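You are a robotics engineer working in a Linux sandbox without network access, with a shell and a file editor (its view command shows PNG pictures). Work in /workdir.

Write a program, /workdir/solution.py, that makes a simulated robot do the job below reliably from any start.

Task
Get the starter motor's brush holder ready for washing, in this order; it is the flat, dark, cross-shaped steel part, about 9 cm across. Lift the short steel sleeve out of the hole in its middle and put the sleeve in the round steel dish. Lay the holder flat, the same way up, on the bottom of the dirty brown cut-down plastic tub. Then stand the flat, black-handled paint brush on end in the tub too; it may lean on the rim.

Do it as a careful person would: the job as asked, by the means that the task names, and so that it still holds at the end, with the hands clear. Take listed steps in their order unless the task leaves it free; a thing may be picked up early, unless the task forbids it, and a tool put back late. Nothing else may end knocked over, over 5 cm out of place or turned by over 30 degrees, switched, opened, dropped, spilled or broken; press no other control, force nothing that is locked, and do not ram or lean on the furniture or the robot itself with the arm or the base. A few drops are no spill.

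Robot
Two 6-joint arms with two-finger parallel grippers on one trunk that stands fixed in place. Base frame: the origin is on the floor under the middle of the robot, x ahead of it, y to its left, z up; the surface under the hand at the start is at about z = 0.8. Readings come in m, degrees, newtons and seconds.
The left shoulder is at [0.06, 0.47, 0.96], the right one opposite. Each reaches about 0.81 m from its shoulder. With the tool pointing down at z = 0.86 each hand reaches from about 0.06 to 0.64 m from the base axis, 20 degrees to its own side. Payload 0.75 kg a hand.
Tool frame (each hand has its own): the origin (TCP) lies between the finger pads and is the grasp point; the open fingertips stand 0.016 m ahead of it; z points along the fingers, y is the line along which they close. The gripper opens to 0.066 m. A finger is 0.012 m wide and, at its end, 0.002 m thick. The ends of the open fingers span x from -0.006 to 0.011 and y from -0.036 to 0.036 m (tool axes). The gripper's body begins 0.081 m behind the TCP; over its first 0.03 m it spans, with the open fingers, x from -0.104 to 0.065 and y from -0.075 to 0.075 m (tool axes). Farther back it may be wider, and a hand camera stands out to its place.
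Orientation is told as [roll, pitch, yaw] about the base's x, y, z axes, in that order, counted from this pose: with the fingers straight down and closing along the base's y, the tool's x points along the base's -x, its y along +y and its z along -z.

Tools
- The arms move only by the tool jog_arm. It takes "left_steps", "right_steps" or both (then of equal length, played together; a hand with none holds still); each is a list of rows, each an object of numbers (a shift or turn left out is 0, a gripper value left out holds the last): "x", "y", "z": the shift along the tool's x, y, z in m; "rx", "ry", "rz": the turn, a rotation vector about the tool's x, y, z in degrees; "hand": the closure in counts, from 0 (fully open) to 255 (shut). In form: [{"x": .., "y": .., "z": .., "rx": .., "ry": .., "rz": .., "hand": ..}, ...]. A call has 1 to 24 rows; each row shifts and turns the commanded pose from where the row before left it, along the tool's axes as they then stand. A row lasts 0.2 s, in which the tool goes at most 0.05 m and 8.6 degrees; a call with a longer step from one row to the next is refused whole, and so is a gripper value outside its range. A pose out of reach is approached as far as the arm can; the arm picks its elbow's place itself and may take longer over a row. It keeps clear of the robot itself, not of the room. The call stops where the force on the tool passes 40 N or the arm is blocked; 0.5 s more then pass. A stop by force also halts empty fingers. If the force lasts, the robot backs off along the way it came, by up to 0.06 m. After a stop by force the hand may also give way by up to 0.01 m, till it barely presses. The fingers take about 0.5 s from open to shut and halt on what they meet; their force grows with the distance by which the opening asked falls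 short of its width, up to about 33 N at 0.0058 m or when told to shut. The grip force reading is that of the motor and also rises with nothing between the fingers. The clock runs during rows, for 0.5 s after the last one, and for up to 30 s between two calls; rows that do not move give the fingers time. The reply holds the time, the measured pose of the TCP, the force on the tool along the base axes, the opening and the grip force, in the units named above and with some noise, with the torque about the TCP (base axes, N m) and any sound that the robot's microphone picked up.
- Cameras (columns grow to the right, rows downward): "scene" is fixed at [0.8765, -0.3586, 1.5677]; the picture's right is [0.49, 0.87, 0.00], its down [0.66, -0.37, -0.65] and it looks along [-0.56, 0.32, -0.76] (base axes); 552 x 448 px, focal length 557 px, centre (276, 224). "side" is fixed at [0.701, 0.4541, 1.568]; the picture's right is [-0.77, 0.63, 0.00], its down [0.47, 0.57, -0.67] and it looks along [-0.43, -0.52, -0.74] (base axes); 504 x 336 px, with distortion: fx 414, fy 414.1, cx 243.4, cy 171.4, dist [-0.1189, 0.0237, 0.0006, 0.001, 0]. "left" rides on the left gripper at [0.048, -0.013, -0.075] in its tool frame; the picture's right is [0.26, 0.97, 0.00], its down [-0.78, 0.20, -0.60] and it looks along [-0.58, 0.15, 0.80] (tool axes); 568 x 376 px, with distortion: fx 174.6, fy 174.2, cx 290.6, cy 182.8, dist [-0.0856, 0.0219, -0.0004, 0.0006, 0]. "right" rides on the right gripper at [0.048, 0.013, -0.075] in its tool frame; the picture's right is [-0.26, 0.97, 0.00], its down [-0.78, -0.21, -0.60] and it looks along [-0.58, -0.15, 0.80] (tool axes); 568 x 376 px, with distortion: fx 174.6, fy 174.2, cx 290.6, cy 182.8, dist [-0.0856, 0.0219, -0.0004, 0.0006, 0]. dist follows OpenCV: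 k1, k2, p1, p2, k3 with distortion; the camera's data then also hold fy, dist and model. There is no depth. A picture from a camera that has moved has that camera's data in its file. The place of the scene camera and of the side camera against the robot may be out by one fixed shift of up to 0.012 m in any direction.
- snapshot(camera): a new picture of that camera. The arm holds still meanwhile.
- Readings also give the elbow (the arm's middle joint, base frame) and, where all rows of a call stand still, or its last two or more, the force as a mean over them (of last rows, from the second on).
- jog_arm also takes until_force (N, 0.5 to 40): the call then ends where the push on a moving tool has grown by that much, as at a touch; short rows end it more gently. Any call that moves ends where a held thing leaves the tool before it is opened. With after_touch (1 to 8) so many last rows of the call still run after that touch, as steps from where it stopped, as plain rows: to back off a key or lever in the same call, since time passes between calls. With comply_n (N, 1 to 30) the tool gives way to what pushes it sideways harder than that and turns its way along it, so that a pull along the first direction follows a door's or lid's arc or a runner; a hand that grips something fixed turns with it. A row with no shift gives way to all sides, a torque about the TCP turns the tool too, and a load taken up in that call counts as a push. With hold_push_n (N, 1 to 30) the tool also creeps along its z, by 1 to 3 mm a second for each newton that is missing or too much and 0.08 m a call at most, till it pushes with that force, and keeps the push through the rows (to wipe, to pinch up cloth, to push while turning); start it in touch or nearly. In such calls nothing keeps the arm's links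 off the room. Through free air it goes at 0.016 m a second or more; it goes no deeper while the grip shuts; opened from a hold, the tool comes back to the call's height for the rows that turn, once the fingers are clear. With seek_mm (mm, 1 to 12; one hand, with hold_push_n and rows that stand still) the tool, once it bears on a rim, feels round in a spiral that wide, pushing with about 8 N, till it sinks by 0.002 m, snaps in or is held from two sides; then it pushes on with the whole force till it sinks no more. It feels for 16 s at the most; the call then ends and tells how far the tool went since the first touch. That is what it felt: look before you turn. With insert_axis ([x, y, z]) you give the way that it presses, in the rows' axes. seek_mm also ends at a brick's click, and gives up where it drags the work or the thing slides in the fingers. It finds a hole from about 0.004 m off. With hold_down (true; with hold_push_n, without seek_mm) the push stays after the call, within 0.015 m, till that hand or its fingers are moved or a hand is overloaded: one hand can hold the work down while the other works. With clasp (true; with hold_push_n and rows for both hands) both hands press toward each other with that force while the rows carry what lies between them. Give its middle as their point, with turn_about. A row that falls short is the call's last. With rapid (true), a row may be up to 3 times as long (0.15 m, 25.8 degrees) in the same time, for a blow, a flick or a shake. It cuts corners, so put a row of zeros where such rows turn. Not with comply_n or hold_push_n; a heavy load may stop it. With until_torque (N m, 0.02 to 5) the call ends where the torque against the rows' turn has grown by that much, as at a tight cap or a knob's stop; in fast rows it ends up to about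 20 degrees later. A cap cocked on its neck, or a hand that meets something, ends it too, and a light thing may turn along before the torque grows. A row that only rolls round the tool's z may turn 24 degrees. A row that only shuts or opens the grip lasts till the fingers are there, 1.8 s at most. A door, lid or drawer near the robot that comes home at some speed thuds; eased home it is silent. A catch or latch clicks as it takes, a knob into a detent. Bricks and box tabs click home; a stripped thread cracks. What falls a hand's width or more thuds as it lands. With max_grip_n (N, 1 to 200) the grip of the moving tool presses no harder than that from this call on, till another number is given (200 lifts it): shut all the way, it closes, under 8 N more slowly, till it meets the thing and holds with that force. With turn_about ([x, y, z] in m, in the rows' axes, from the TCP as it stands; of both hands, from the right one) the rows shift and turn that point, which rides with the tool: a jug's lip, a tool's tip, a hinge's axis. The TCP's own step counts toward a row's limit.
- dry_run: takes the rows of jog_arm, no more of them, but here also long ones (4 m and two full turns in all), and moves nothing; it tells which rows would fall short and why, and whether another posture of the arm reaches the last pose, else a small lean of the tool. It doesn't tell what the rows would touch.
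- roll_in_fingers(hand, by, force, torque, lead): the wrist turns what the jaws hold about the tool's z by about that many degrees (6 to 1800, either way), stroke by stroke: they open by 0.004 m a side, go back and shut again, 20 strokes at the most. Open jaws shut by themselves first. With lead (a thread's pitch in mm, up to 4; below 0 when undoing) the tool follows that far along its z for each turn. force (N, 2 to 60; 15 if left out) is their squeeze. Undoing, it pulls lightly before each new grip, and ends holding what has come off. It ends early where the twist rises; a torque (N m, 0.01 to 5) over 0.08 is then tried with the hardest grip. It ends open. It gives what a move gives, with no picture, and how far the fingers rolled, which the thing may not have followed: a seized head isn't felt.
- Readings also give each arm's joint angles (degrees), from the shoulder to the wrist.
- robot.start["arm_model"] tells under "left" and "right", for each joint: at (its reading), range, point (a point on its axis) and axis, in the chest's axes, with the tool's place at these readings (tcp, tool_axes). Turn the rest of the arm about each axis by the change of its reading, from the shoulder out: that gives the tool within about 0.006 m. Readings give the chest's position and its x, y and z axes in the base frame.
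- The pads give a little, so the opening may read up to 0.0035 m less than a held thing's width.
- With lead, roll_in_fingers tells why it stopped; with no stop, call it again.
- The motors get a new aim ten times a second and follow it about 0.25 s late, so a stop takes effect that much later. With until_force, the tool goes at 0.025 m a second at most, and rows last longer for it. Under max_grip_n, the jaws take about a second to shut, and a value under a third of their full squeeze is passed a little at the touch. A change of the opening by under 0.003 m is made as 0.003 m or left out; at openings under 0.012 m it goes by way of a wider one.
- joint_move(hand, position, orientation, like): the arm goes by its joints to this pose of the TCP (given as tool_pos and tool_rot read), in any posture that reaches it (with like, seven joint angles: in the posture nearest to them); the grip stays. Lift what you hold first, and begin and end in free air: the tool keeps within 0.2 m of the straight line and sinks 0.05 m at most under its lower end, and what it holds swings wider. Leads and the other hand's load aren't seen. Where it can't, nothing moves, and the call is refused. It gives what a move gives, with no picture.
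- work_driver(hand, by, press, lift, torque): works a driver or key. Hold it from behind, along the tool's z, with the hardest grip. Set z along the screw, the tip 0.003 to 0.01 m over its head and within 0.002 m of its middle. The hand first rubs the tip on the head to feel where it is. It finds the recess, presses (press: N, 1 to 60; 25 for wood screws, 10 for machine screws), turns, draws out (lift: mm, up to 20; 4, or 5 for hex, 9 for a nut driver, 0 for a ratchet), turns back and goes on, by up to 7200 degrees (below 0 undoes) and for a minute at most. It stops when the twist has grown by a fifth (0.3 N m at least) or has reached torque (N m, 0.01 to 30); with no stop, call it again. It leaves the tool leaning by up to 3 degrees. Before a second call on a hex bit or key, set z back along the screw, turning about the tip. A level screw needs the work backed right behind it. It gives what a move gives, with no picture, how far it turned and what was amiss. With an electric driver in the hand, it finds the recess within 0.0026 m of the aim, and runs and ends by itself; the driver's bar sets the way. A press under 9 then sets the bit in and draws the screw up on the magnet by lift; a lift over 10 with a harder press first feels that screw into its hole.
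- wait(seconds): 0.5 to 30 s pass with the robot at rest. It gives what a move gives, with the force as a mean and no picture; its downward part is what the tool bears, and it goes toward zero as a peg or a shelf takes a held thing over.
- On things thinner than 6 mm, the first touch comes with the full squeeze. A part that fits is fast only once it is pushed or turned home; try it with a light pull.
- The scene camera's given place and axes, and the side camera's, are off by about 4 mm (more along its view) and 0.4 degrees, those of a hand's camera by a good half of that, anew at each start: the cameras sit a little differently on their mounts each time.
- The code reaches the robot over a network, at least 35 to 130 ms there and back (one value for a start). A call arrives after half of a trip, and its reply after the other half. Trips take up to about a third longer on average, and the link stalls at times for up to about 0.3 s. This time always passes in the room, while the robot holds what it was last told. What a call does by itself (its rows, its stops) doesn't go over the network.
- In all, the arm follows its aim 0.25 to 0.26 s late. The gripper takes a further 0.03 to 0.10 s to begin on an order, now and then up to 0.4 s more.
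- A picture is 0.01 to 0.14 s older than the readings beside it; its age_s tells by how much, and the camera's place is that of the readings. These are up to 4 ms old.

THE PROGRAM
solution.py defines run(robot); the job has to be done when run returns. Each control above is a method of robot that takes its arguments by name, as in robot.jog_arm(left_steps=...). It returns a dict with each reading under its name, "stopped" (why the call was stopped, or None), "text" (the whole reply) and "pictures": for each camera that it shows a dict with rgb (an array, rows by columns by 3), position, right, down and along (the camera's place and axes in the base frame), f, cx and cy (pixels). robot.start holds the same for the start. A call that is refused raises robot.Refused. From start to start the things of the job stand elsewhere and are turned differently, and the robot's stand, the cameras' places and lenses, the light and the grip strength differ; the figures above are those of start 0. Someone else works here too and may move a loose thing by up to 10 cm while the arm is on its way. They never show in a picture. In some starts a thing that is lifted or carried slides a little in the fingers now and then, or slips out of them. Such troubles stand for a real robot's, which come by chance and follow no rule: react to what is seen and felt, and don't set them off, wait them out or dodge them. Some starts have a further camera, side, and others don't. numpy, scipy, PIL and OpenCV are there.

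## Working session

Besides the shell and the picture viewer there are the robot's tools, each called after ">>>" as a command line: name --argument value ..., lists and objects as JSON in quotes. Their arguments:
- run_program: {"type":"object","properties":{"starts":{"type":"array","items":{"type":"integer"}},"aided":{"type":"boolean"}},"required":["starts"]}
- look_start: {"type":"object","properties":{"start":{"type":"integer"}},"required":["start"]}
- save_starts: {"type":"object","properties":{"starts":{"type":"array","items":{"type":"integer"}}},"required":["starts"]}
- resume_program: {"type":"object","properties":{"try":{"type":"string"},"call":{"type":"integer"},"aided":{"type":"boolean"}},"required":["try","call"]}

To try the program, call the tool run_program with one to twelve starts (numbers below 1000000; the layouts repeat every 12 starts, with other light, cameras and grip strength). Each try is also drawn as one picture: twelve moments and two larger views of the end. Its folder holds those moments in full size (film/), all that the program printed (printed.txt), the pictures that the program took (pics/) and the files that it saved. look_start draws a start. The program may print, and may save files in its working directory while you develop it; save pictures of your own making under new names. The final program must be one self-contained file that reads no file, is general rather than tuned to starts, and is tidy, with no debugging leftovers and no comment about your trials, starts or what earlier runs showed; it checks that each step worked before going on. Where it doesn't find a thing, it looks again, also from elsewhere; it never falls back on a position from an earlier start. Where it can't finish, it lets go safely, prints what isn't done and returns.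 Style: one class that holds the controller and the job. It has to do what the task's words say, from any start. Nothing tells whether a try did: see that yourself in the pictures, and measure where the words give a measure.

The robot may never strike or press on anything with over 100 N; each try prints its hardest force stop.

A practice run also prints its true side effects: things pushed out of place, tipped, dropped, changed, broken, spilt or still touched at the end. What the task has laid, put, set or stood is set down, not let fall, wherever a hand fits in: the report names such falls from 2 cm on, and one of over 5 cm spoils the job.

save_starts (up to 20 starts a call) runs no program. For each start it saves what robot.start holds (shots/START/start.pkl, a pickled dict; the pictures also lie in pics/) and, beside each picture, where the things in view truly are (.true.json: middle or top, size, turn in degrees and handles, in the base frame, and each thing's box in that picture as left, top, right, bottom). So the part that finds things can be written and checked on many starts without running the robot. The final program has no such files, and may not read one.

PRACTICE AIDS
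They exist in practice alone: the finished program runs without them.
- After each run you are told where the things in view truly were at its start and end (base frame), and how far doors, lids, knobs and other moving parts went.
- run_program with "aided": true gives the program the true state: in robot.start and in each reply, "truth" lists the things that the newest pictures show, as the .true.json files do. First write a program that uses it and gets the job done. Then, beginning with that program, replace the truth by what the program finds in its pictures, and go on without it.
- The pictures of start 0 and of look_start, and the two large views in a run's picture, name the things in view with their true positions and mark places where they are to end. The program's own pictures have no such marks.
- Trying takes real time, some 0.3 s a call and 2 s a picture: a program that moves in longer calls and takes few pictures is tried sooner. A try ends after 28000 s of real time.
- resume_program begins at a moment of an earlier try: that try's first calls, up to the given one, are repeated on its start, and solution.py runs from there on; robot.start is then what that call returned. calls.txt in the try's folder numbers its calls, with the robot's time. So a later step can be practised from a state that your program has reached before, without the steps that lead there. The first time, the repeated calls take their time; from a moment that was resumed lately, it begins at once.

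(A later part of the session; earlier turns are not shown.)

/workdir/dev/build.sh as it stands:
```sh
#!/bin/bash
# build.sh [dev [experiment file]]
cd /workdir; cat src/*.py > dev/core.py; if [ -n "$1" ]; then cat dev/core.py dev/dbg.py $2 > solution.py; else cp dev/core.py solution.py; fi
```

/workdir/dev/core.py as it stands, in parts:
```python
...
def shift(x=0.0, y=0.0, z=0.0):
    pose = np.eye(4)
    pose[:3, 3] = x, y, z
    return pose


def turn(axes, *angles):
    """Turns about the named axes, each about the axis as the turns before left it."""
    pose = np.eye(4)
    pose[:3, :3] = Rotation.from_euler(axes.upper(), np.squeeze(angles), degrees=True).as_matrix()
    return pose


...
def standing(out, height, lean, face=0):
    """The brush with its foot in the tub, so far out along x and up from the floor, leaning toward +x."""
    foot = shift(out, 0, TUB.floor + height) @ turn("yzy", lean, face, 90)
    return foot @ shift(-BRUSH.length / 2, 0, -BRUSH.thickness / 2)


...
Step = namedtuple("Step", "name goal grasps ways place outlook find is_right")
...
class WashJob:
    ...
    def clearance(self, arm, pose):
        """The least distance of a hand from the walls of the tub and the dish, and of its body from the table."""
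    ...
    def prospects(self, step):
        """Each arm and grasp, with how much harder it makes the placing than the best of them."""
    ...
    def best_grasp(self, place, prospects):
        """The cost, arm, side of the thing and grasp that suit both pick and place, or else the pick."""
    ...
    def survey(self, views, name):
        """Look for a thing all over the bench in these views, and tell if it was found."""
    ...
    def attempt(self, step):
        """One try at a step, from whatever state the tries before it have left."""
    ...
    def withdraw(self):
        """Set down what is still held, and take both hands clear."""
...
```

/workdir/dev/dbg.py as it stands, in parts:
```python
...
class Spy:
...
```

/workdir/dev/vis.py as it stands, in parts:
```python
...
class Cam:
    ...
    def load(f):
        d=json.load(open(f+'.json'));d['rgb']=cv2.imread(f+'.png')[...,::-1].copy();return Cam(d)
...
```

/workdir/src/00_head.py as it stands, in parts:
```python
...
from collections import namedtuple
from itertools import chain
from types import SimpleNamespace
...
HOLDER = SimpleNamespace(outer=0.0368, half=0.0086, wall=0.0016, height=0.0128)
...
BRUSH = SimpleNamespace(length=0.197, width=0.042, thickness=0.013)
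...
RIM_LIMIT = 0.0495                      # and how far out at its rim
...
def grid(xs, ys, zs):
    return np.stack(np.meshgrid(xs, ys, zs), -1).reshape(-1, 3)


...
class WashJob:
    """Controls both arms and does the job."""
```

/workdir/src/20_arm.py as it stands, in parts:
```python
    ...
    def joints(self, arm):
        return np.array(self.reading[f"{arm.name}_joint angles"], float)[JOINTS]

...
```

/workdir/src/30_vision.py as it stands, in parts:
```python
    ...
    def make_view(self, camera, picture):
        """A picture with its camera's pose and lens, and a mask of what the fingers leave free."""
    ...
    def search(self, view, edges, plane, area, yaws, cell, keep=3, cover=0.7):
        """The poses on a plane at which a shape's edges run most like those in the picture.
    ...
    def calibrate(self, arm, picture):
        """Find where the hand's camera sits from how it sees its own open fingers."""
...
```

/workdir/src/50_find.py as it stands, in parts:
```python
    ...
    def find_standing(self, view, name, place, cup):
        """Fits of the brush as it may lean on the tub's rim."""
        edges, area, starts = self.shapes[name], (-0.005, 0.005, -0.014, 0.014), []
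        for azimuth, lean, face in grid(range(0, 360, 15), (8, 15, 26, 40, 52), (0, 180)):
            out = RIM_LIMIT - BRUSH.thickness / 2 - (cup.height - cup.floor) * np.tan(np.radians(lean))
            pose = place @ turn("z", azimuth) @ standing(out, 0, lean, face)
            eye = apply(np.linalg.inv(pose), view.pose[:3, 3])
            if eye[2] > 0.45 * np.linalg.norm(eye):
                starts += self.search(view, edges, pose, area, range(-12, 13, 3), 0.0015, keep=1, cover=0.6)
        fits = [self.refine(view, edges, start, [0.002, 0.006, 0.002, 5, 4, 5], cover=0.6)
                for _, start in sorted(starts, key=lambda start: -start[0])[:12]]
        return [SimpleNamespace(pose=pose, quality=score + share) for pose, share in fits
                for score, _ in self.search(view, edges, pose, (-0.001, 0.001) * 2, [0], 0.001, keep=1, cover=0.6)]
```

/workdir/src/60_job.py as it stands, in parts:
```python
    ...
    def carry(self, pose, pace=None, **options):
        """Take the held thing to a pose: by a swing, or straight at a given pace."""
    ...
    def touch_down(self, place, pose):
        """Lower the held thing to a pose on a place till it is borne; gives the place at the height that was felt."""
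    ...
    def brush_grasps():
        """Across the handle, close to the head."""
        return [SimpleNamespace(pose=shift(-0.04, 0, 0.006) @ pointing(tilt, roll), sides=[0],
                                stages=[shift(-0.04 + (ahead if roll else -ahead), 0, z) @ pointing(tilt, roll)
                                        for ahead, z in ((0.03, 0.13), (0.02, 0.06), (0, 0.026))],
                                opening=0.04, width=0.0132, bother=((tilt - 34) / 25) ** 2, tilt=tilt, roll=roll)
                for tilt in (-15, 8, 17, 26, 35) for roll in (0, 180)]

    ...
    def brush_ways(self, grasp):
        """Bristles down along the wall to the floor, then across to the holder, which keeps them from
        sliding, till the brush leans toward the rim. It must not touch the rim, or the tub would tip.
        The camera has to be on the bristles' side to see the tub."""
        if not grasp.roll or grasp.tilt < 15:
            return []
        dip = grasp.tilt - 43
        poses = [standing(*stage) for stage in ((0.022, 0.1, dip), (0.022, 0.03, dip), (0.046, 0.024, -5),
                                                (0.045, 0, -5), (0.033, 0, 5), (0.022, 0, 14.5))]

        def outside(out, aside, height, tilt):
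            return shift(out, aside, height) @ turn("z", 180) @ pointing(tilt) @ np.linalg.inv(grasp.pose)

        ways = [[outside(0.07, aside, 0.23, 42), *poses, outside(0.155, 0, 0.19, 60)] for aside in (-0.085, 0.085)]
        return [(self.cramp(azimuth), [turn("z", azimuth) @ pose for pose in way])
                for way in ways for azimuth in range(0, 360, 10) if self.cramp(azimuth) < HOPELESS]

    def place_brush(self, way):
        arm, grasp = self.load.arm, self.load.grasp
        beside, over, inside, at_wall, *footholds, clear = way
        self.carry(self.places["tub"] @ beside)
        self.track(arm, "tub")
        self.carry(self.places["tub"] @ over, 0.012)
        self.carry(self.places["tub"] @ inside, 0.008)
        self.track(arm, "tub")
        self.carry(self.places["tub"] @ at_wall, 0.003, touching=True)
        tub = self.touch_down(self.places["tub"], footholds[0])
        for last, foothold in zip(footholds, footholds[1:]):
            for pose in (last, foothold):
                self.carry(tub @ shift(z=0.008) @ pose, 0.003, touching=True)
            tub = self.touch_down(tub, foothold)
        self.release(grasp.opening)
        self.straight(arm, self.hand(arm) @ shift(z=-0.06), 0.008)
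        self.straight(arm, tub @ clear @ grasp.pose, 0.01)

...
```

View /workdir/runs/021_start101/film.png

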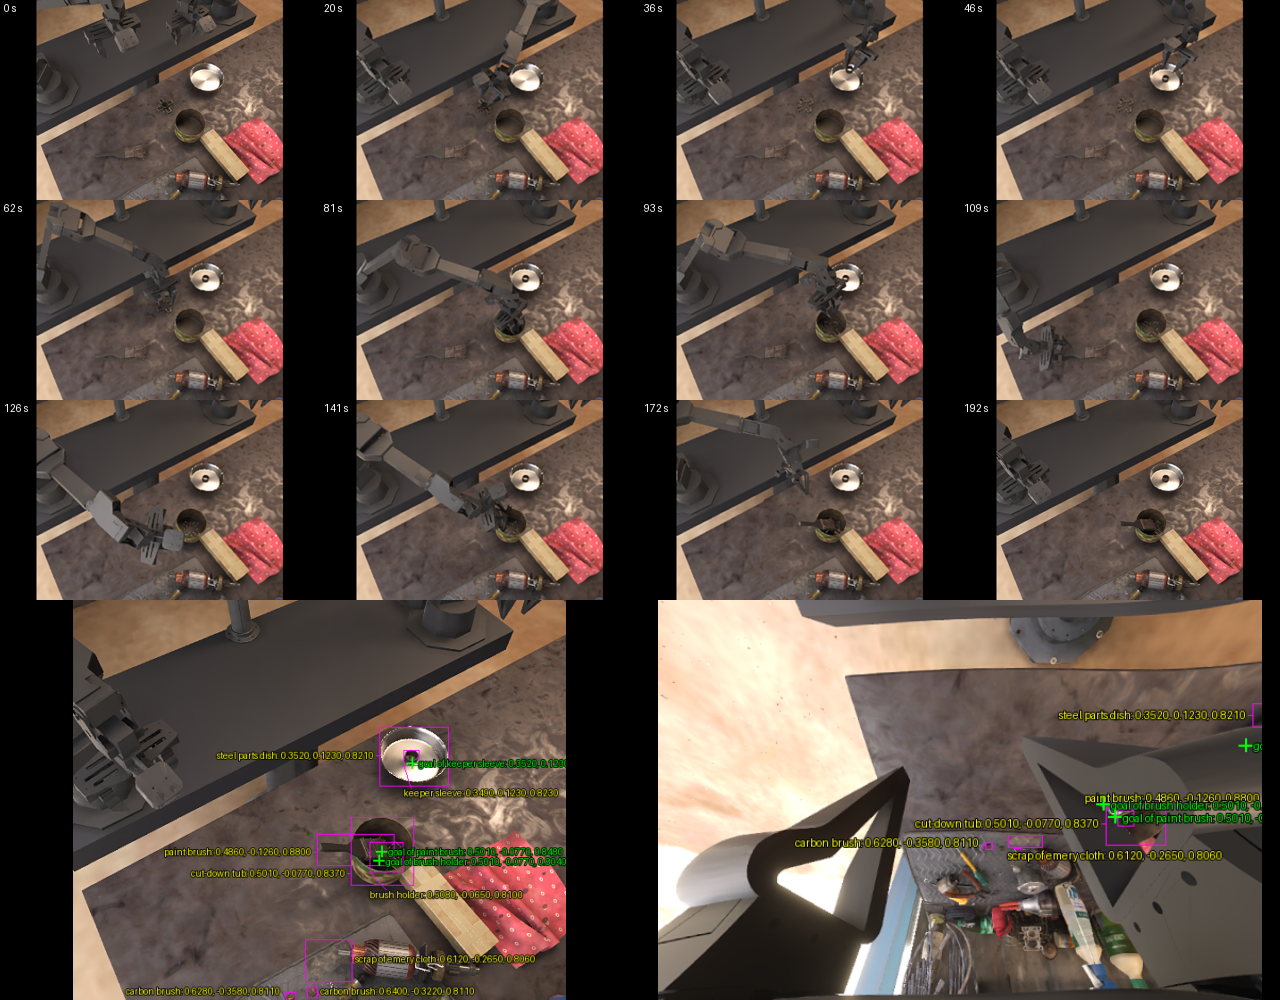

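```bash
cd /workdir && cp solution.py /tmp/sol_v021.py; ls runs/021_start101 runs/021_start101/pics | head -60; tail -32 runs/021_start101/calls.txt | cut -c1-160
```

```text
runs/021_start101:
calls.txt
film
film.png
pics
printed.txt
solution.py

runs/021_start101/pics:
000_left.json
000_left.png
000_right.json
000_right.png
000_scene.json
000_scene.png
000_side.json
000_side.png
004_left.json
004_left.png
007_left.json
007_left.png
009_left.json
009_left.png
019_left.json
019_left.png
021_left.json
021_left.png
028_left.json
028_left.png
033_right.json
033_right.png
035_right.json
035_right.png
038_right.json
038_right.png
047_right.json
047_right.png
049_right.json
049_right.png
061_right.json
061_right.png
066_right.json
066_right.png
068_right.json
068_right.png
070_right.json
070_right.png
081_right.json
081_right.png
085_right.json
085_right.png
103_right.json
103_right.png
105_right.json
105_right.png
108_right.json
108_right.png
110_right.json
110_right.png
57 116.0 s jog_arm
58 118.4 s jog_arm
59 120.0 s jog_arm
60 125.5 s jog_arm
61 127.1 s jog_arm
62 127.2 s snapshot
63 130.1 s jog_arm
64 132.9 s jog_arm
65 133.0 s snapshot
66 136.1 s jog_arm
67 139.1 s jog_arm
68 140.5 s jog_arm
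69 142.1 s jog_arm
70 143.7 s jog_arm
71 145.7 s jog_arm
72 147.7 s jog_arm
73 149.3 s jog_arm
74 151.3 s jog_arm
75 153.3 s jog_arm
76 154.5 s jog_arm
77 156.7 s jog_arm
78 159.3 s jog_arm
79 161.5 s jog_arm
80 161.6 s snapshot
81 166.6 s jog_arm
82 166.7 s snapshot
83 171.5 s jog_arm
84 171.6 s snapshot
85 178.4 s jog_arm
86 178.5 s snapshot
87 189.8 s jog_arm
88 191.8 s jog_arm
```

```bash
cd /workdir && ls runs/021_start101/pics | grep png | tail -8; ls runs/021_start101/film; python - <<'E'
from PIL import Image
import glob
fs=sorted(glob.glob('/workdir/runs/021_start101/pics/*.png'))[-6:]
W=Image.new('RGB',(568*2,376*3))
for i,f in enumerate(fs): W.paste(Image.open(f),(568*(i%2),376*(i//2)))
W.save('/tmp/m.png')
E
```

```text
068_right.png
070_right.png
081_right.png
085_right.png
103_right.png
105_right.png
108_right.png
110_right.png
00_0s.png
01_20s.png
02_36s.png
03_46s.png
04_62s.png
05_81s.png
06_93s.png
07_109s.png
08_126s.png
09_141s.png
10_172s.png
11_192s.png
```

View /tmp/m.png

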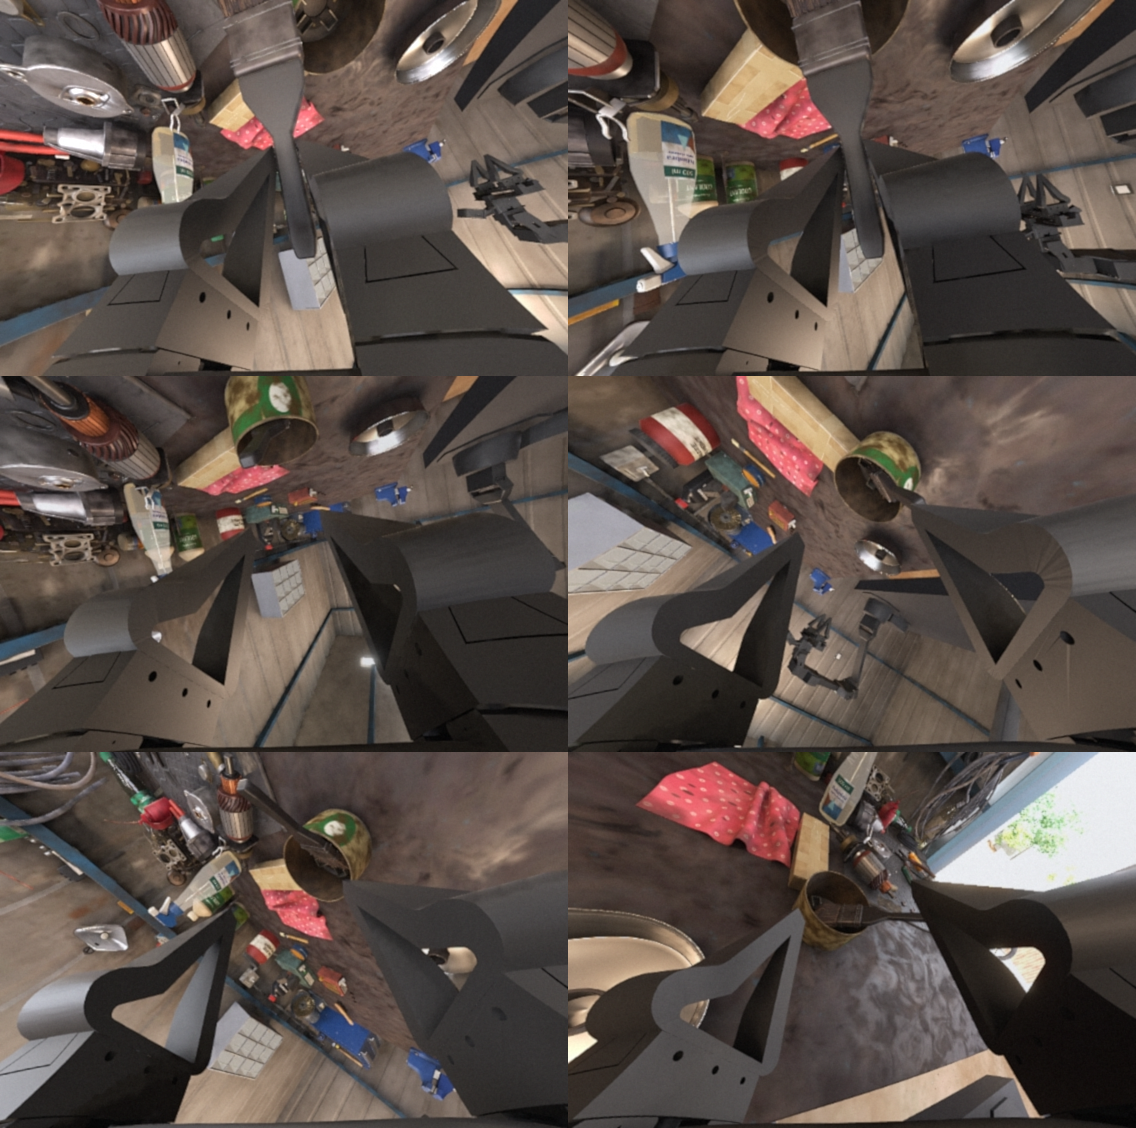

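```bash
cd /workdir && dev/build.sh dev
```

```text
(no output)
```

>>> run_program --starts '[101]' --aided true

```text
start 101: the program ran to its end; ended at 196 s after 96 calls; force stops 0; side effects: none; picture: runs/022_start101/film.png
truly, at the start (base frame, m): keeper sleeve middle [0.36, -0.1, 0.809], turned -90.0 degrees; dish top [0.352, 0.123, 0.814], turned -78.0 degrees; brush holder middle [0.36, -0.1, 0.806], turned -90.0 degrees; wash tub top [0.5, -0.08, 0.804], turned -90.0 degrees; paint brush middle [0.441, -0.352, 0.806], turned 62.0 degrees; cut-down tub middle [0.5, -0.08, 0.837], turned -90.0 degrees; steel parts dish middle [0.352, 0.123, 0.821], turned -78.0 degrees; taped carton middle [0.655, -0.037, 0.818], turned -89.0 degrees
truly, at the end (base frame, m): keeper sleeve middle [0.352, 0.122, 0.823], turned -78.0 degrees; dish top [0.352, 0.123, 0.814], turned -78.0 degrees; brush holder middle [0.51, -0.069, 0.81], turned -71.0 degrees; wash tub top [0.502, -0.081, 0.804], turned -87.0 degrees; paint brush middle [0.482, -0.13, 0.899], turned 71.0 degrees; cut-down tub middle [0.502, -0.081, 0.837], turned -87.0 degrees; steel parts dish middle [0.352, 0.123, 0.821], turned -78.0 degrees; carbon brush middle [0.628, -0.358, 0.811], turned -80.0 degrees; scrap of emery cloth middle [0.612, -0.265, 0.806], its own corners [[0.596, -0.222, 0.805], [0.592, -0.307, 0.807], [0.629, -0.308, 0.806], [0.632, -0.224, 0.807]], 94% lying open; carbon brush middle [0.64, -0.322, 0.811], turned 10.0 degrees
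truly, parts that move: centre plate turns from 0 (shut) to 360 (open) degrees: 0 at the start, 0 to 0 on the way, 0 at the end; shift fork turns from 0 (shut) to 22 (open) degrees: -0 at the start, -0 to -0 on the way, -0 at the end; drive pinion slides from 0 (shut) to 15 (open) mm: -0 at the start, -0 to -0 on the way, -0 at the end; spring coil slides from 0 (shut) to 5 (open) mm: 0 at the start, 0 to 0 on the way, 0 at the end; spray trigger turns from 0 (shut) to 16 (open) degrees: -0 at the start, -0 to -0 on the way, -0 at the end
Setback: the holder is not where it was.
```

```bash
cd /workdir && cat > dev/probe.py <<'E'
def run(robot):
    r=robot.start
    print({k:r[k] for k in r if k.startswith('right_') and 'elbow' not in k})
    for c in ('right','scene'):
        r=robot.snapshot(camera=c)
        for t in r.get('truth',[]):
            if t['name'] in('paint brush','brush holder','cut-down tub') : print(c,t['name'],t['centre'],t['yaw'],t['tilt'],t.get('foot_top_z'))
E
cp dev/probe.py solution.py; grep -n "NOTE\|TRUE\|grip" runs/022_start101/log.txt | tail -28 | cut -c1-190
```

```text
166:   NOTE foot r 46.8 z 22.9 az -98 lean -5.3 | centre err [ 1.2 -2.4 -7. ] lean err -1.3
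167:         TRUE brush [0.495, -0.117, 0.905] yaw -98.0 tilt 86 z [0.807, 1.004]
169:   NOTE foot r 45.7 z -4.3 az -98 lean -5.2 | centre err [-0.2 -4.5 -7.2] lean err -1.2
170:         TRUE brush [0.495, -0.116, 0.902] yaw -98.0 tilt 86 z [0.804, 1.001]
172:   NOTE foot r 44.1 z -7.7 az -98 lean -4.9 | centre err [-0.2 -4.5 -7.6] lean err -0.9
174:   NOTE foot r 42.1 z -8.4 az -97 lean -4.3 | centre err [ 0.4 -3.5 -8.2] lean err -0.3
175:         TRUE holder [0.505, -0.08, 0.81] yaw -75.0 tilt 0 z [0.804, 0.817]
176:         TRUE brush [0.492, -0.119, 0.907] yaw -100.0 tilt 84 z [0.808, 1.005]
177:         TRUE tub [0.497, -0.087, 0.837] yaw -89.0 tilt 0 z [0.8, 0.874]
179:   NOTE foot r 47.2 z -3.0 az -101 lean -5.3 | centre err [-1.9 -5.5 -7.9] lean err 0.7
180:         TRUE holder [0.506, -0.075, 0.81] yaw -72.0 tilt 0 z [0.804, 0.817]
181:         TRUE brush [0.492, -0.121, 0.911] yaw 77.0 tilt 95 z [0.812, 1.009]
183:   NOTE foot r 33.9 z -0.6 az -97 lean 4.8 | centre err [-1.  -7.7 -9.4] lean err -0.2
184:         TRUE holder [0.508, -0.072, 0.81] yaw -71.0 tilt 0 z [0.804, 0.817]
185:         TRUE brush [0.493, -0.119, 0.909] yaw 80.0 tilt 96 z [0.81, 1.008]
186:         TRUE tub [0.499, -0.084, 0.837] yaw -88.0 tilt 0 z [0.8, 0.874]
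188:   NOTE foot r 29.5 z -2.6 az -96 lean 5.9 | centre err [ 0.9 -4.3 -9.6] lean err -0.1
189:         TRUE brush [0.49, -0.122, 0.912] yaw 87.0 tilt 94 z [0.813, 1.011]
191:   NOTE foot r 34.5 z 1.0 az -101 lean 4.6 | centre err [ 1.7 -3.7 -8.8] lean err 0.6
192:         TRUE brush [0.489, -0.125, 0.913] yaw 81.0 tilt 104 z [0.816, 1.011]
194:   NOTE foot r 22.8 z 3.9 az -102 lean 14.0 | centre err [ 1.3 -4.9 -9.6] lean err 0.0
195:         TRUE holder [0.51, -0.07, 0.81] yaw -71.0 tilt 0 z [0.804, 0.817]
196:         TRUE brush [0.491, -0.125, 0.906] yaw 81.0 tilt 105 z [0.808, 1.003]
197:         TRUE tub [0.501, -0.082, 0.837] yaw -87.0 tilt 0 z [0.8, 0.874]
199:   NOTE foot r 21.7 z -4.2 az -100 lean 14.6 | centre err [  2.1  -2.9 -10.9] lean err -0.4
200:         TRUE brush [0.48, -0.129, 0.899] yaw 68.0 tilt 109 z [0.804, 0.994]
201: 91 grip 0.040 r t185 at [ 494. -139.  941.] err [ 0.6  0.1 -0.9] [0.2 0.4 0.2] q [  18.   26.  105.   96.   55. -130.] F [0.9, -0.5, -1.9] w 0.04 
202:         TRUE brush [0.482, -0.13, 0.899] yaw 71.0 tilt 110 z [0.803, 0.994]
```

>>> resume_program --try "021_start101" --call 75 --aided true

```text
start 101: the program ran to its end; ended at 154 s after 2 calls; force stops 0; side effects: wash brush is still touched; picture: runs/023_start101/film.png
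truly, at the start (base frame, m): keeper sleeve middle [0.36, -0.1, 0.809], turned -90.0 degrees; dish top [0.352, 0.123, 0.814], turned -78.0 degrees; brush holder middle [0.36, -0.1, 0.806], turned -90.0 degrees; wash tub top [0.5, -0.08, 0.804], turned -90.0 degrees; paint brush middle [0.441, -0.352, 0.806], turned 62.0 degrees; cut-down tub middle [0.5, -0.08, 0.837], turned -90.0 degrees; steel parts dish middle [0.352, 0.123, 0.821], turned -78.0 degrees; taped carton middle [0.655, -0.037, 0.818], turned -89.0 degrees
truly, at the end (base frame, m): keeper sleeve middle [0.349, 0.123, 0.823], turned -78.0 degrees; dish top [0.352, 0.123, 0.814], turned -78.0 degrees; brush holder middle [0.509, -0.068, 0.81], turned -75.0 degrees; wash tub top [0.502, -0.076, 0.804], turned -88.0 degrees; paint brush middle [0.488, -0.109, 0.911], turned 71.0 degrees; cut-down tub middle [0.502, -0.076, 0.837], turned -88.0 degrees; starter armature middle [0.691, -0.16, 0.834], turned -131.0 degrees; scrap of emery cloth middle [0.612, -0.265, 0.806], its own corners [[0.596, -0.222, 0.805], [0.592, -0.307, 0.807], [0.629, -0.308, 0.806], [0.632, -0.224, 0.807]], 94% lying open; taped carton middle [0.655, -0.037, 0.818], turned -89.0 degrees; shift fork middle [0.717, -0.139, 0.868], turned to -0.0 degrees (shut 0.0, open 22.0); centre plate middle [0.707, -0.141, 0.839], turned to 0.0 degrees (shut 0.0, open 360.0); solenoid plunger middle [0.671, -0.255, 0.813], turned -80.0 degrees; drive pinion middle [0.727, -0.118, 0.834], slid to -0.0 (shut 0.0, open 0.015); carbon brush middle [0.64, -0.322, 0.811], turned 10.0 degrees; rubber ring middle [0.722, -0.233, 0.806], turned -90.0 degrees; carbon brush middle [0.628, -0.358, 0.811], turned -80.0 degrees
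truly, parts that move: centre plate turns from 0 (shut) to 360 (open) degrees: 0 at the start, 0 to 0 on the way, 0 at the end; shift fork turns from 0 (shut) to 22 (open) degrees: -0 at the start, -0 to -0 on the way, -0 at the end; drive pinion slides from 0 (shut) to 15 (open) mm: -0 at the start, -0 to -0 on the way, -0 at the end; spray trigger turns from 0 (shut) to 16 (open) degrees: -0 at the start, -0 to -0 on the way, -0 at the end
{'right_tool_pos': [0.4834, -0.138, 0.9524], 'right_tool_rot': [-6.2, -69.8, 74.7], 'right_contact_force': [-0.4, 0.6, 8.2], 'right_ft_torque': [-0.21, 0.05, -0.18], 'right_width': 0.0132, 'right_finger_force': 21.3, 'right_joint angles': [24.1, 20.8, 0.0, 110.7, 106.3, 42.8, -132.3]}
right brush holder [0.509, -0.068, 0.81] -75.0 0 [0.804, 0.817]
right paint brush [0.488, -0.109, 0.911] 71.0 105 [0.814, 1.008]
right cut-down tub [0.502, -0.076, 0.837] -88.0 0 [0.8, 0.874]
scene brush holder [0.509, -0.068, 0.81] -75.0 0 [0.804, 0.817]
scene paint brush [0.488, -0.109, 0.911] 71.0 105 [0.814, 1.008]
scene cut-down tub [0.502, -0.076, 0.837] -88.0 0 [0.8, 0.874]
```

```bash
cd /workdir && cat > dev/t_foot.py <<'E'
import sys,glob,re,ast,numpy as np
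# per try: true foot height (mm) / estimated foot height rel. to first touch-down / true foot radius, after each slow carry
for d in sorted(sum([glob.glob(f'/workdir/runs/{r}_*') for r in sys.argv[1:]],[])):
    T={};out=[];z0=None
    try: L=open(d+'/log.txt').read().splitlines()
    except FileNotFoundError: continue
    for l in L:
        m=re.search(r'TRUE (\w+) (\[.*?\]) yaw (\S+) tilt (\S+) z (\[.*\])',l)
        if m: T[m[1]]=(np.array(ast.literal_eval(m[2])),float(m[3]),float(m[4]),ast.literal_eval(m[5]))
        if 'ATTEMPT brush' in l: out.append('//')
        f=re.search(r' F (\[.*?\])',l)
        if f: F=ast.literal_eval(f[1])
        m=re.search(r'NOTE foot r (\S+) z (\S+) az (\S+) lean (\S+)',l)
        if m and float(m[2])<18 and 'brush' in T:
            az=np.radians(float(m[3]));u=np.array([np.cos(az),np.sin(az)]);lean=T['brush'][2]-90
            r=(T['brush'][0]-T['tub'][0])[:2]@u-.0985*np.sin(np.radians(lean))
            out.append(f"{1e3*(T['brush'][3][0]-.804):.0f}/{float(m[2]):.0f}/r{1e3*r:.0f}")
        if 'grip 0.040' in l and out and 'brush' in T: out.append(f"=> z{1e3*(T['brush'][3][0]-.804):.0f} L{T['brush'][2]-90:.0f}")
    print(d[-11:],' '.join(out).replace('// //','//'))
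E
python dev/t_foot.py 019 020 022
```

```text
019_start78 // => z-4 L-90 // 0/-1/r42 3/2/r41 2/4/r33 0/2/r33 3/4/r35 0/7/r31 0/7/r30 => z0 L9
019_start79 // 0/-2/r35 0/-3/r35 3/1/r39 5/2/r26 0/-2/r26 3/1/r28 6/4/r13 3/2/r13 => z-2 L22
019_start80 // -1/0/r40 4/5/r40 2/4/r29 -1/2/r28 2/5/r33 0/6/r25 -1/5/r25 => z-3 L15
019_start81 // 18/15/r13 0/-3/r36 0/-3/r35 1/-1/r39 2/1/r26 0/-1/r24 2/1/r28 1/2/r22 1/1/r21 => z1 L13
019_start82 // 4/-4/r42 -1/-9/r40 -1/-10/r40 5/-3/r43 4/-4/r33 0/-9/r34 1/-7/r33 1/-5/r27 -1/-7/r29 => z-1 L13
019_start83 // 0/1/r41 0/0/r43 0/3/r30 0/3/r30 0/3/r33 0/8/r33 0/9/r30 => z0 L12
019_start84 // 0/4/r33 0/4/r38 0/4/r29 0/4/r29 0/4/r29 2/7/r18 0/5/r17 => z-1 L19
019_start85 // -1/1/r40 -1/1/r42 2/6/r27 -1/3/r26 0/4/r31 0/8/r22 0/8/r21 => z-1 L17
019_start86 // 0/-2/r43 0/-3/r43 1/-0/r43 3/2/r31 0/-1/r31 2/2/r34 2/4/r27 -1/2/r26 => z0 L13
019_start87 // 20/18/r30 -1/-3/r43 -1/-3/r43 5/2/r43 0/-1/r35 0/-1/r34 4/3/r36 0/4/r27 0/4/r25 => z0 L15
019_start88 // 0/-2/r42 0/-2/r42 1/-1/r43 0/-1/r31 0/-1/r30 0/-1/r33 0/2/r28 -1/2/r27 => z-1 L11
019_start89 // 1/-4/r41 -1/-7/r40 5/-1/r41 4/-4/r29 -1/-9/r30 -1/-9/r30 4/-3/r31 3/-5/r27 -1/-9/r27 => z0 L14
020_start78 // => z-4 L-90 // 2/-2/r40 -1/-5/r39 8/4/r39 8/5/r34 -1/-3/r30 7/5/r33 4/6/r23 0/2/r21 => z0 L18
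020_start79 // -1/-1/r39 4/4/r42 6/6/r26 -1/-1/r27 4/4/r32 6/6/r20 4/5/r18 => z-1 L19
020_start82 // -1/10/r36 3/14/r38 3/16/r32 0/12/r30 2/14/r36 -1/15/r25 => z-1 L11
020_start83 // 0/-3/r43 0/-4/r43 3/-1/r41 0/-2/r33 0/-2/r33 4/1/r39 0/1/r30 0/2/r30 => z0 L7
020_start84 // -1/3/r40 8/12/r43 5/11/r33 -1/5/r32 10/15/r31 3/11/r23 -1/8/r23 => z-2 L18
020_start87 // -1/-3/r43 -1/-3/r43 5/2/r43 2/2/r34 0/-0/r33 5/5/r36 2/6/r27 -1/5/r27 => z0 L13
020_start88 // 0/-3/r43 0/-4/r43 5/2/r43 4/2/r32 0/-2/r29 4/2/r33 2/2/r20 0/0/r21 => z-1 L18
22_start101 // 3/-4/r39 0/-8/r38 0/-8/r38 4/-3/r43 8/-1/r26 6/-3/r25 9/1/r32 12/4/r18 4/-4/r19 => z0 L19
```

```bash
cd /workdir && cat dev/fb.sh | head -30; ls dev/e*.py | tr '\n' ' '; cat dev/e9.py | head -40; ls shots | tr '\n' ' '
```

```text
#!/bin/bash
# fb.sh "{layout:[(name,when)]}" stopstep
cd /workdir; (echo "FAULTLIST=$1"; echo "STOP='$2'"; cat dev/e9.py) > /tmp/e9.py; dev/build.sh dev /tmp/e9.py
dev/e1.py dev/e2.py dev/e3.py dev/e4.py dev/e5.py dev/e6.py dev/e7.py dev/e8.py dev/e9.py 
LAY=[(.438,-.294),(.525,-.328),(.349,-.359),(.313,-.278),(.496,-.145),(.441,-.352),(.361,-.272),(.372,-.276),(.469,-.268),(.432,-.306),(.418,-.274),(.386,-.168)]
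FAULTS=FAULTLIST
class Faulty(Dev):
    def __init__(s,r):
        super().__init__(r);c=r.TR['brush']['centre'];k=int(np.argmin([np.hypot(c[0]-x,c[1]-y) for x,y in LAY]));s.faults=list(FAULTS.get(k,[]));log('FAULTS',k,s.faults)
    def due(s,when):
        f=(s.load.name,when) if s.load else None
        if f in s.faults: s.faults.remove(f);log('FAULT',f);return True
    def drop(s):
        a=s.load.arm;s.send(a,[a.aim]*4,s.load.grasp.width+.008);s.send(a,[a.aim]*7,0);s.rep(a,s.hand(a),'dropped')
    def carry(s,pose,pace=None,**k):
        a=s.load.arm
        if pace is None and s.due('lift'): s.drop()
        elif pace is None and s.due('carry'):
            h=s.hand(a);g=pose@np.linalg.inv(s.load.pose);m=h@nudge(between(h,g)*.45);s.bring(a,m);s.drop()
        elif pace==.004 and s.due('low'): s.straight(a,pose@np.linalg.inv(s.load.pose),pace,**k);s.drop()
        elif pace in(.008,.01,.012) and s.due('over'): s.drop()
        super().carry(pose,pace,**k)
    def place_brush(s,way):
        if s.due('topple'):
            R=way[-2]@np.linalg.inv(standing(0.032,-0.003,14));way=way[:-3]+[R@standing(.04,-.003,-5)]+way[-1:]
        super().place_brush(way)
    def attempt(s,step):
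        if STOP and not s.faults and step.name==STOP: raise SystemExit
        super().attempt(step)
def run(robot):
    s=Faulty(Spy(robot))
    try: s.work()
    except SystemExit: pass
    s.look('scene')
0 1 10 11 12 13 14 15 16 17 18 19 2 3 4 5 6 7 8 9 
```

>>> save_starts --starts '[101]'

```text
shots/101: start.pkl, pics/000_scene.true.json, pics/000_right.true.json, pics/000_left.true.json, pics/000_side.true.json
```

```bash
cd /workdir && cat > dev/e10.py <<'E'
class Res(Dev):
    def go(s,now):
        start=s.robot.start['pictures']
        for arm in s.arms.values(): s.calibrate(arm,start[arm.name])
        views=[s.make_view(c,start[c]) for c in s.cameras]
        for n in("dish","tub","holder","brush"): s.survey(views,n)
        s.reading=now
        for arm in s.arms.values(): arm.aim=s.joints(arm)
        s.arms['left'].parked=True
        s.inside['holder']=shift(.007,.01,.004)@turn('z',-75);s.places['holder']=s.places['tub']@s.inside['holder']
        s.places['brush']=s.places['tub']@turn('z',-100)@standing(.022,0,14);s.lost.add('brush')
        st=Step("brush","tub",s.brush_grasps,s.brush_ways,s.place_brush,(0.1,35,0.26),s.find_standing,s.stands_up)
        for _ in range(3):
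            try: s.attempt(st);break
            except Setback as e: print(e)
        s.withdraw()
def run(robot):
    spy=Spy(robot);now=robot.start;spy.start=_pickle.load(open('/workdir/shots/101/start.pkl','rb'))
    Res(spy).go(now)
E
dev/build.sh dev dev/e10.py
```

```text
(no output)
```

>>> resume_program --try "021_start101" --call 79 --aided true

```text
start 101: the program ran to its end; ended at 381 s after 83 calls; force stops 0; side effects: none; picture: runs/025_start101/film.png
truly, at the start (base frame, m): keeper sleeve middle [0.36, -0.1, 0.809], turned -90.0 degrees; dish top [0.352, 0.123, 0.814], turned -78.0 degrees; brush holder middle [0.36, -0.1, 0.806], turned -90.0 degrees; wash tub top [0.5, -0.08, 0.804], turned -90.0 degrees; paint brush middle [0.441, -0.352, 0.806], turned 62.0 degrees; cut-down tub middle [0.5, -0.08, 0.837], turned -90.0 degrees; steel parts dish middle [0.352, 0.123, 0.821], turned -78.0 degrees; taped carton middle [0.655, -0.037, 0.818], turned -89.0 degrees
truly, at the end (base frame, m): keeper sleeve middle [0.349, 0.123, 0.823], turned -78.0 degrees; dish top [0.352, 0.123, 0.814], turned -78.0 degrees; brush holder middle [0.508, -0.067, 0.81], turned -78.0 degrees; wash tub top [0.502, -0.079, 0.804], turned -87.0 degrees; paint brush middle [0.497, -0.129, 0.88], turned 89.0 degrees; cut-down tub middle [0.502, -0.079, 0.837], turned -87.0 degrees; steel parts dish middle [0.352, 0.123, 0.821], turned -78.0 degrees; tester switch middle [0.618, 0.432, 0.824], turned to -17.9 degrees (shut -18.0, open 18.0); carbon brush middle [0.628, -0.358, 0.811], turned -80.0 degrees; scrap of emery cloth middle [0.612, -0.265, 0.806], its own corners [[0.596, -0.222, 0.805], [0.592, -0.307, 0.807], [0.629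, -0.308, 0.806], [0.632, -0.224, 0.807]], 94% lying open; carbon brush middle [0.64, -0.322, 0.811], turned 10.0 degrees
truly, parts that move: shift fork turns from 0 (shut) to 22 (open) degrees: -0 at the start, -0 to -0 on the way, -0 at the end; centre plate turns from 0 (shut) to 360 (open) degrees: 0 at the start, 0 to 0 on the way, 0 at the end; drive pinion slides from 0 (shut) to 15 (open) mm: -0 at the start, -0 to -0 on the way, -0 at the end; tester switch turns from -18 (shut) to 18 (open) degrees: -17.9 at the start, -17.9 to -17.9 on the way, -17.9 at the end; growler switch turns from -18 (shut) to 18 (open) degrees: -17.9 at the start, -17.9 to -17.9 on the way, -17.9 at the end
the fingers missed the brush
the brush was not found
the brush was not found
```

```bash
cd /workdir && cut -c1-170 runs/024_start101/log.txt | tail -40
```

```text
cut: runs/024_start101/log.txt: No such file or directory
```

```bash
cd /workdir && grep -v "TRUE [htds]" runs/025_start101/log.txt | cut -c1-150 | sed -n 9,48p
```

```text
      find tub rall 1.67 [322.8 116.9 794.4] yaw 0.0 slope 5.0 next [0.94, 0.89] 0.1s
      find tub rall 1.45 [323.6 118.5 791. ] yaw 0.1 slope 5.3 next [1.16, 0.95] 0.1s
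      find tub rall 1.83 [505.8 -78.2 818.1] yaw -0.7 slope 0.4 next [1.0, 0.77] 0.1s
      find holder rall 1.70 [362.4 -99.9 803.4] yaw 0.5 slope 0.1 next [0.81, 0.76] 0.4s
      find holder rall 1.59 [352.9 -76.3 807.3] yaw 2.3 slope 3.6 next [0.75, 0.59] 0.4s
      find holder rall 1.71 [352.2 -86.5 796.5] yaw -0.8 slope 2.5 next [0.92, 0.82] 0.4s
      find holder rall 1.48 [ 367.5 -106.6  803. ] yaw -0.4 slope 0.0 next [0.99, 0.9] 0.4s
      find brush rall 1.44 [ 442.3 -353.   796.8] yaw 62.7 slope 0.1 next [0.95, 0.84] 2.3s
      find brush rall 1.36 [ 449.4 -331.   778.6] yaw 62.4 slope 0.0 next [1.06, 0.92] 2.3s
      find brush rall 1.48 [ 426.5 -336.4  789.9] yaw 59.5 slope 0.1 next [1.04, 0.97] 2.2s
      find brush rall 1.27 [ 449.  -364.8  796.9] yaw 61.8 slope 0.1 next [1.1, 1.07] 2.3s
ATTEMPT brush
  1 swing    r t178 at [ 499. -208. 1012.] err [-0.3 -0.3 11.7] [ 0.8  0.4 -0.7] q [  18.   11.   94.   43.   53. -145.] F [-13.9, -4.9, -3.5] w 0.066
  2 look right
      find tub r0.03 1.63 [515.  -80.  813.3] yaw -0.7 slope 2.9 next [] 0.1s
   STANDING lean 16.7 q 0.73 centre [-24.  -46.6 106.3]
  3 swing    r t184 at [ 396. -139. 1011.] err [-0.3  0.7 10.8] [ 1.6 -0.4 -0.1] q [ 59.   3. 105. -45.  48.  -1.] F [8.0, 12.6, 1.1] w 0.066 
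  4 look right
      find tub r0.03 1.62 [493.2 -64.4 801.5] yaw -0.6 slope 2.0 next [0.69] 0.1s
   STANDING lean 57.8 q 0.99 centre [-35.7  -2.6  60.1]
  5 swing    r t191 at [389. -24. 984.] err [ 4.  -2.3  2.9] [-1.  -0.  -0.1] q [  75.   39.   70.  -70.   85. -125.] F [-4.3, -20.5, 0.0] w 0.066 
  6 look right
      find tub r0.03 1.50 [487.6 -69.3 793.4] yaw -0.6 slope 2.3 next [1.08, 0.93] 0.1s
   STANDING lean 40.3 q 1.38 centre [-13.7 -50.5  79.6]
   PLACED brush False
PLAN brush left side 0 tilt 15 flip 0 pick 1.15 place inf
  8 swing    r t200 at [ 280. -399. 1033.] err [0.1 0.9 2.7] [-0.3 -1.4 -0.3] q [ 18. -24. 116.   0.  87.   2.] F [10.9, 4.8, 5.0] w 0.066 
  9 swing    l t205 at [457. -63. 996.] err [-0.4 -0.7 -5.6] [-0.2 -0.7  0.1] q [39. 39. 66. 73. 50. 77.] F [-14.8, 14.2, 0.7] w 0.0405 
 10 look left
      find brush r0.03 1.52 [ 485.5 -136.   876.2] yaw 72.4 slope 53.1 next [] 0.2s
 11 straight l t208 at [ 473. -121.  954.] err [ 0.3  2.3 -4.8] [-0.1 -0.9  0.2] q [43. 54. 46. 68. 48. 87.] F [-18.9, 20.5, 1.6] w 0.0405 
 12 look left
      find brush r0.03 1.41 [ 487.5 -130.8  879.2] yaw 74.0 slope 53.0 next [] 0.2s
 13 straight l t210 at [ 481. -133.  926.] err [1.  0.4 0.1] [ 0.  -0.2  0.1] q [43. 60. 40. 68. 47. 88.] F [-9.5, 10.7, 2.9] w 0.0405 
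 14 look left
      find brush r0.03 1.27 [ 488.2 -129.5  879.9] yaw 75.1 slope 52.9 next [] 0.3s
      find brush r0.14 1.20 [ 488.2 -128.6  880.6] yaw 75.4 slope 52.8 next [0.88, 0.87] 0.6s
 15 straight l t214 at [ 481. -148.  913.] err [-1.2  1.  -2.1] [-0.2 -0.5  0.3] q [44. 66. 31. 65. 48. 93.] F [-21.4, 21.5, 4.0] w 0.0405 
         TRUE brush [0.497, -0.129, 0.88] yaw 89.0 tilt 140 z [0.811, 0.948]
 17 grip 0.000 l t218 at [ 480. -147.  910.] err [-0.6  0.6 -3. ] [-0.1 -0.4  0.2] q [44. 66. 32. 65. 48. 92.] F [-3.9, 3.3, -1.5] w 0.0 
```

```bash
cd /workdir && python - <<'E'
def sub(f,a,b):
    p='src/'+f;s=open(p).read();assert s.count(a)==1,(f,a,s.count(a));open(p,'w').write(s.replace(a,b))
sub('50_find.py','''        """Fits of the brush as it may lean on the tub's rim."""
''','''        """Fits of the brush as it may lean on the tub's rim, with its foot on the floor or on the holder."""
''')
sub('50_find.py','''        for azimuth, lean, face in grid(range(0, 360, 15), (8, 15, 26, 40, 52), (0, 180)):
            out = RIM_LIMIT - BRUSH.thickness / 2 - (cup.height - cup.floor) * np.tan(np.radians(lean))
            pose = place @ turn("z", azimuth) @ standing(out, 0, lean, face)
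''','''        stances = [(0, lean) for lean in (8, 15, 26, 40, 52)] + [(HOLDER.height, lean) for lean in (30, 42, 50, 57)]
        for azimuth, (height, lean), face in product(range(0, 360, 15), stances, (0, 180)):
            out = RIM_LIMIT - BRUSH.thickness / 2 - (cup.height - cup.floor - height) * np.tan(np.radians(lean))
            pose = place @ turn("z", azimuth) @ standing(out, height, lean, face)
''')
sub('00_head.py','from itertools import chain','from itertools import chain, product')
sub('60_job.py','''(0.045, 0, -5), (0.033, 0, 5), (0.022, 0, 14.5))]''','''(0.045, 0, -5), (0.021, 0, -5), (0.021, 0, 15))]''')
sub('60_job.py','''        beside, over, inside, at_wall, *footholds, clear = way
''','''        beside, over, inside, at_wall, by_wall, by_holder, leaning, clear = way
''')
sub('60_job.py','''        tub = self.touch_down(self.places["tub"], footholds[0])
        for last, foothold in zip(footholds, footholds[1:]):
            for pose in (last, foothold):
                self.carry(tub @ shift(z=0.008) @ pose, 0.003, touching=True)
            tub = self.touch_down(tub, foothold)
''','''        tub = self.touch_down(self.places["tub"], by_wall)
        for pose, height in ((by_wall, 0.008), (by_holder, 0.007), (by_holder, 0), (leaning, 0.002)):
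            self.carry(tub @ shift(z=height) @ pose, 0.003, touching=True)
        self.touch_down(tub @ shift(z=0.003), leaning)
''')
E
cat > dev/t_top.py <<'E'
import sys,pickle,numpy as np
sys.path.insert(0,'/workdir/dev');import core as C
from types import SimpleNamespace as N
st=pickle.load(open('/workdir/shots/101/start.pkl','rb'))
J=C.WashJob(N(start=st))
step=C.Step("brush","tub",J.brush_grasps,J.brush_ways,None,None,None,None)
for tub,dish,az in (((.5,-.08),(.352,.123),-100),((.55,-.03),(.42,.18),-110),((.55,.02),(.383,.245),-160),((.5,-.03),(.34,.155),-105),((.584,-.056),(.525,.21),-170),((.518,-.106),(.448,.187),-110),((.5,-.08),(.332,.104),170)):
    J.places={'tub':C.shift(*tub,.8),'dish':C.shift(*dish,.8)};J.inside={'holder':C.turn('z',az)@C.shift(-.012,0,.004)@C.turn('z',45)}
    P=J.prospects(step);o=[]
    for a,h,lean in ((az,.0128,50),(az,0,53),(az+180,.0128,50),(az+180,0,53),(az+90,0,53),(az-90,0,53)):
        out=C.RIM_LIMIT-.0065-(.07-h)*np.tan(np.radians(lean))
        c,arm,side,g=J.best_grasp(J.places['tub']@C.turn('z',a)@C.standing(out,h,lean),P);o.append(f"{c:.1f}{arm.name[0]}{g.tilt}f{int(g.roll>0)}")
    print(tub,az,o)
E
dev/build.sh dev; python dev/t_top.py; python dev/t_stand.py 2>&1 | tail -3; head -30 dev/t_stand.py
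```

```text
(0.5, -0.08) -100 ['1071.4r35f1', '2345.0r35f1', '1087.9l35f1', '2385.3l35f1', '2796.8r35f1', '2348.1r35f1']
(0.55, -0.03) -110 ['1071.4r35f1', '2345.4r35f1', '1120.4l35f1', '2403.0l35f1', '2972.3r35f1', '2349.2l35f1']
(0.55, 0.02) -160 ['1071.7r35f1', '2346.0r35f1', '1810.7l35f1', '2997.8l35f1', '2399.2r35f1', '2345.6l35f1']
(0.5, -0.03) -105 ['1071.2r35f1', '2344.8r35f1', '1092.1l35f1', '2392.5l35f1', '2817.6r35f1', '2347.8l35f1']
(0.584, -0.056) -170 ['1071.6r35f1', '2345.7r35f1', '2922.1l35f1', '3984.6l35f1', '2391.4r35f1', '2359.8l35f1']
(0.518, -0.106) -110 ['1071.6r35f1', '2344.4r35f1', '1120.4l35f1', '2404.0l35f1', '2686.0r35f1', '2352.2r35f1']
(0.5, -0.08) 170 ['1073.2r35f1', '2348.1r35f1', '1601.3r35f1', '2796.8r35f1', '2345.0r35f1', '2383.3l35f1']
"""replay find_standing"""
import sys,re;sys.path.insert(0,'/workdir/dev')
from rv import *
j=job();sv=[]
for run in sys.argv[1:]:
    T=open(f'/workdir/runs/{run}/log.txt').read()
    calls={int(a) for a in re.findall(r'(\d+) look \w+\n(?: +(?:TRUE|find).*\n)* +(?:STANDING|IN holder)',T)};o=[]
    for v in views(run,j):
        if v.call not in calls or len(o)>8: continue
        j.places=dict(v.places)
        try: p=j.find_standing(v)
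        except Setback: o.append(f'{v.call} notub');continue
        t=v.truth.get('brush');up=t and t['foot_top_z'][1]>.85
        true=np.degrees(np.arccos(min(1,(t['foot_top_z'][1]-t['foot_top_z'][0]-.004)/.197))) if up else -1
        if up: true=abs(90-t['tilt'])
        o.append(f"{v.call} q{j.last_quality:.2f},{j.last_share:.2f} "+(f"{np.degrees(np.arccos(-p[2,0])):.0f}" if p is not None else '-')+f"/{true:.0f}")
    print(run,' | '.join(o),flush=True)
```

```bash
cd /workdir && sed -i 's/C.standing(out,h,lean)/C.standing(out,h,lean,180)/' dev/t_top.py && python dev/t_top.py
```

```text
(0.5, -0.08) -100 ['15.0r35f1', '14.4r35f0', '5.2r8f0', '1.7r17f1', '1.8r17f1', '13.3r35f1']
(0.55, -0.03) -110 ['28.4l-15f1', '27.2l-15f1', '8.2r-15f0', '8.2r-15f0', '15.6l-15f0', '45.0r35f0']
(0.55, 0.02) -160 ['53.8l35f0', '50.3l35f0', '16.7r-15f0', '13.8r-15f0', '8.3l-15f0', '25.3r-15f1']
(0.5, -0.03) -105 ['17.7l-15f0', '17.7l-15f1', '7.9r-15f0', '6.1r8f0', '8.5r-15f1', '24.1r35f1']
(0.584, -0.056) -170 ['55.1r35f0', '52.6r35f0', '8.6r-15f0', '8.4r-15f0', '25.2l-15f0', '18.9r-15f1']
(0.518, -0.106) -110 ['14.8r35f1', '14.0r35f0', '2.2r17f1', '1.5r17f1', '1.6r17f1', '11.7r35f1']
(0.5, -0.08) 170 ['13.4r35f1', '13.3r35f1', '5.5r8f1', '1.8r17f1', '14.4r35f0', '1.7r17f1']
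```

```bash
cd /workdir && python - <<'E'
def sub(f,a,b):
    p='src/'+f;s=open(p).read();assert s.count(a)==1,(f,a,s.count(a));open(p,'w').write(s.replace(a,b))
sub('60_job.py','for tilt in (-15, 8, 17, 26, 35) for roll','for tilt in (-30, -15, 8, 17, 26, 35, 48, 56) for roll')
sub('60_job.py','if not grasp.roll or grasp.tilt < 15:','if not grasp.roll or not 15 < grasp.tilt < 40:')
E
dev/build.sh dev; python dev/t_top.py; python - <<'E'
import sys,pickle,numpy as np
sys.path.insert(0,'/workdir/dev');import core as C
from types import SimpleNamespace as N
J=C.WashJob(N(start=pickle.load(open('/workdir/shots/101/start.pkl','rb'))))
a=J.arms['right']
print([(g.tilt,g.roll,round(1e3*J.clearance(a,C.shift(.4,-.3,.8)@g.pose))) for g in J.brush_grasps()])
E
```

```text
(0.5, -0.08) -100 ['5.4r56f0', '5.2r56f0', '5.2r8f0', '1.7r17f1', '1.8r17f1', '5.7r56f0']
(0.55, -0.03) -110 ['15.6r56f0', '14.7r56f0', '8.2r-15f0', '8.2r-15f0', '11.7l-30f0', '25.4r56f0']
(0.55, 0.02) -160 ['25.7r56f0', '24.2r56f0', '11.7r-30f1', '11.4r-30f0', '8.3l-15f0', '15.9l56f0']
(0.5, -0.03) -105 ['11.0r56f0', '10.6r56f0', '7.9r-15f0', '6.1r8f0', '8.5r-15f1', '14.0r56f0']
(0.584, -0.056) -170 ['17.7r56f0', '16.6r56f0', '8.6r-15f0', '8.4r-15f0', '25.2l-15f0', '18.9r-15f1']
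(0.518, -0.106) -110 ['5.2r56f0', '5.1r56f0', '2.2r17f1', '1.5r17f1', '1.6r17f1', '5.9r56f0']
(0.5, -0.08) 170 ['6.0r56f0', '5.7r56f0', '5.5r8f1', '1.8r17f1', '5.2r56f0', '1.7r17f1']
[(-30, 0, 57), (-30, 180, 52), (-15, 0, 78), (-15, 180, 75), (8, 0, 83), (8, 180, 83), (17, 0, 72), (17, 180, 76), (26, 0, 59), (26, 180, 67), (35, 0, 43), (35, 180, 42), (48, 0, 20), (48, 180, 5), (56, 0, 5), (56, 180, -19)]
```

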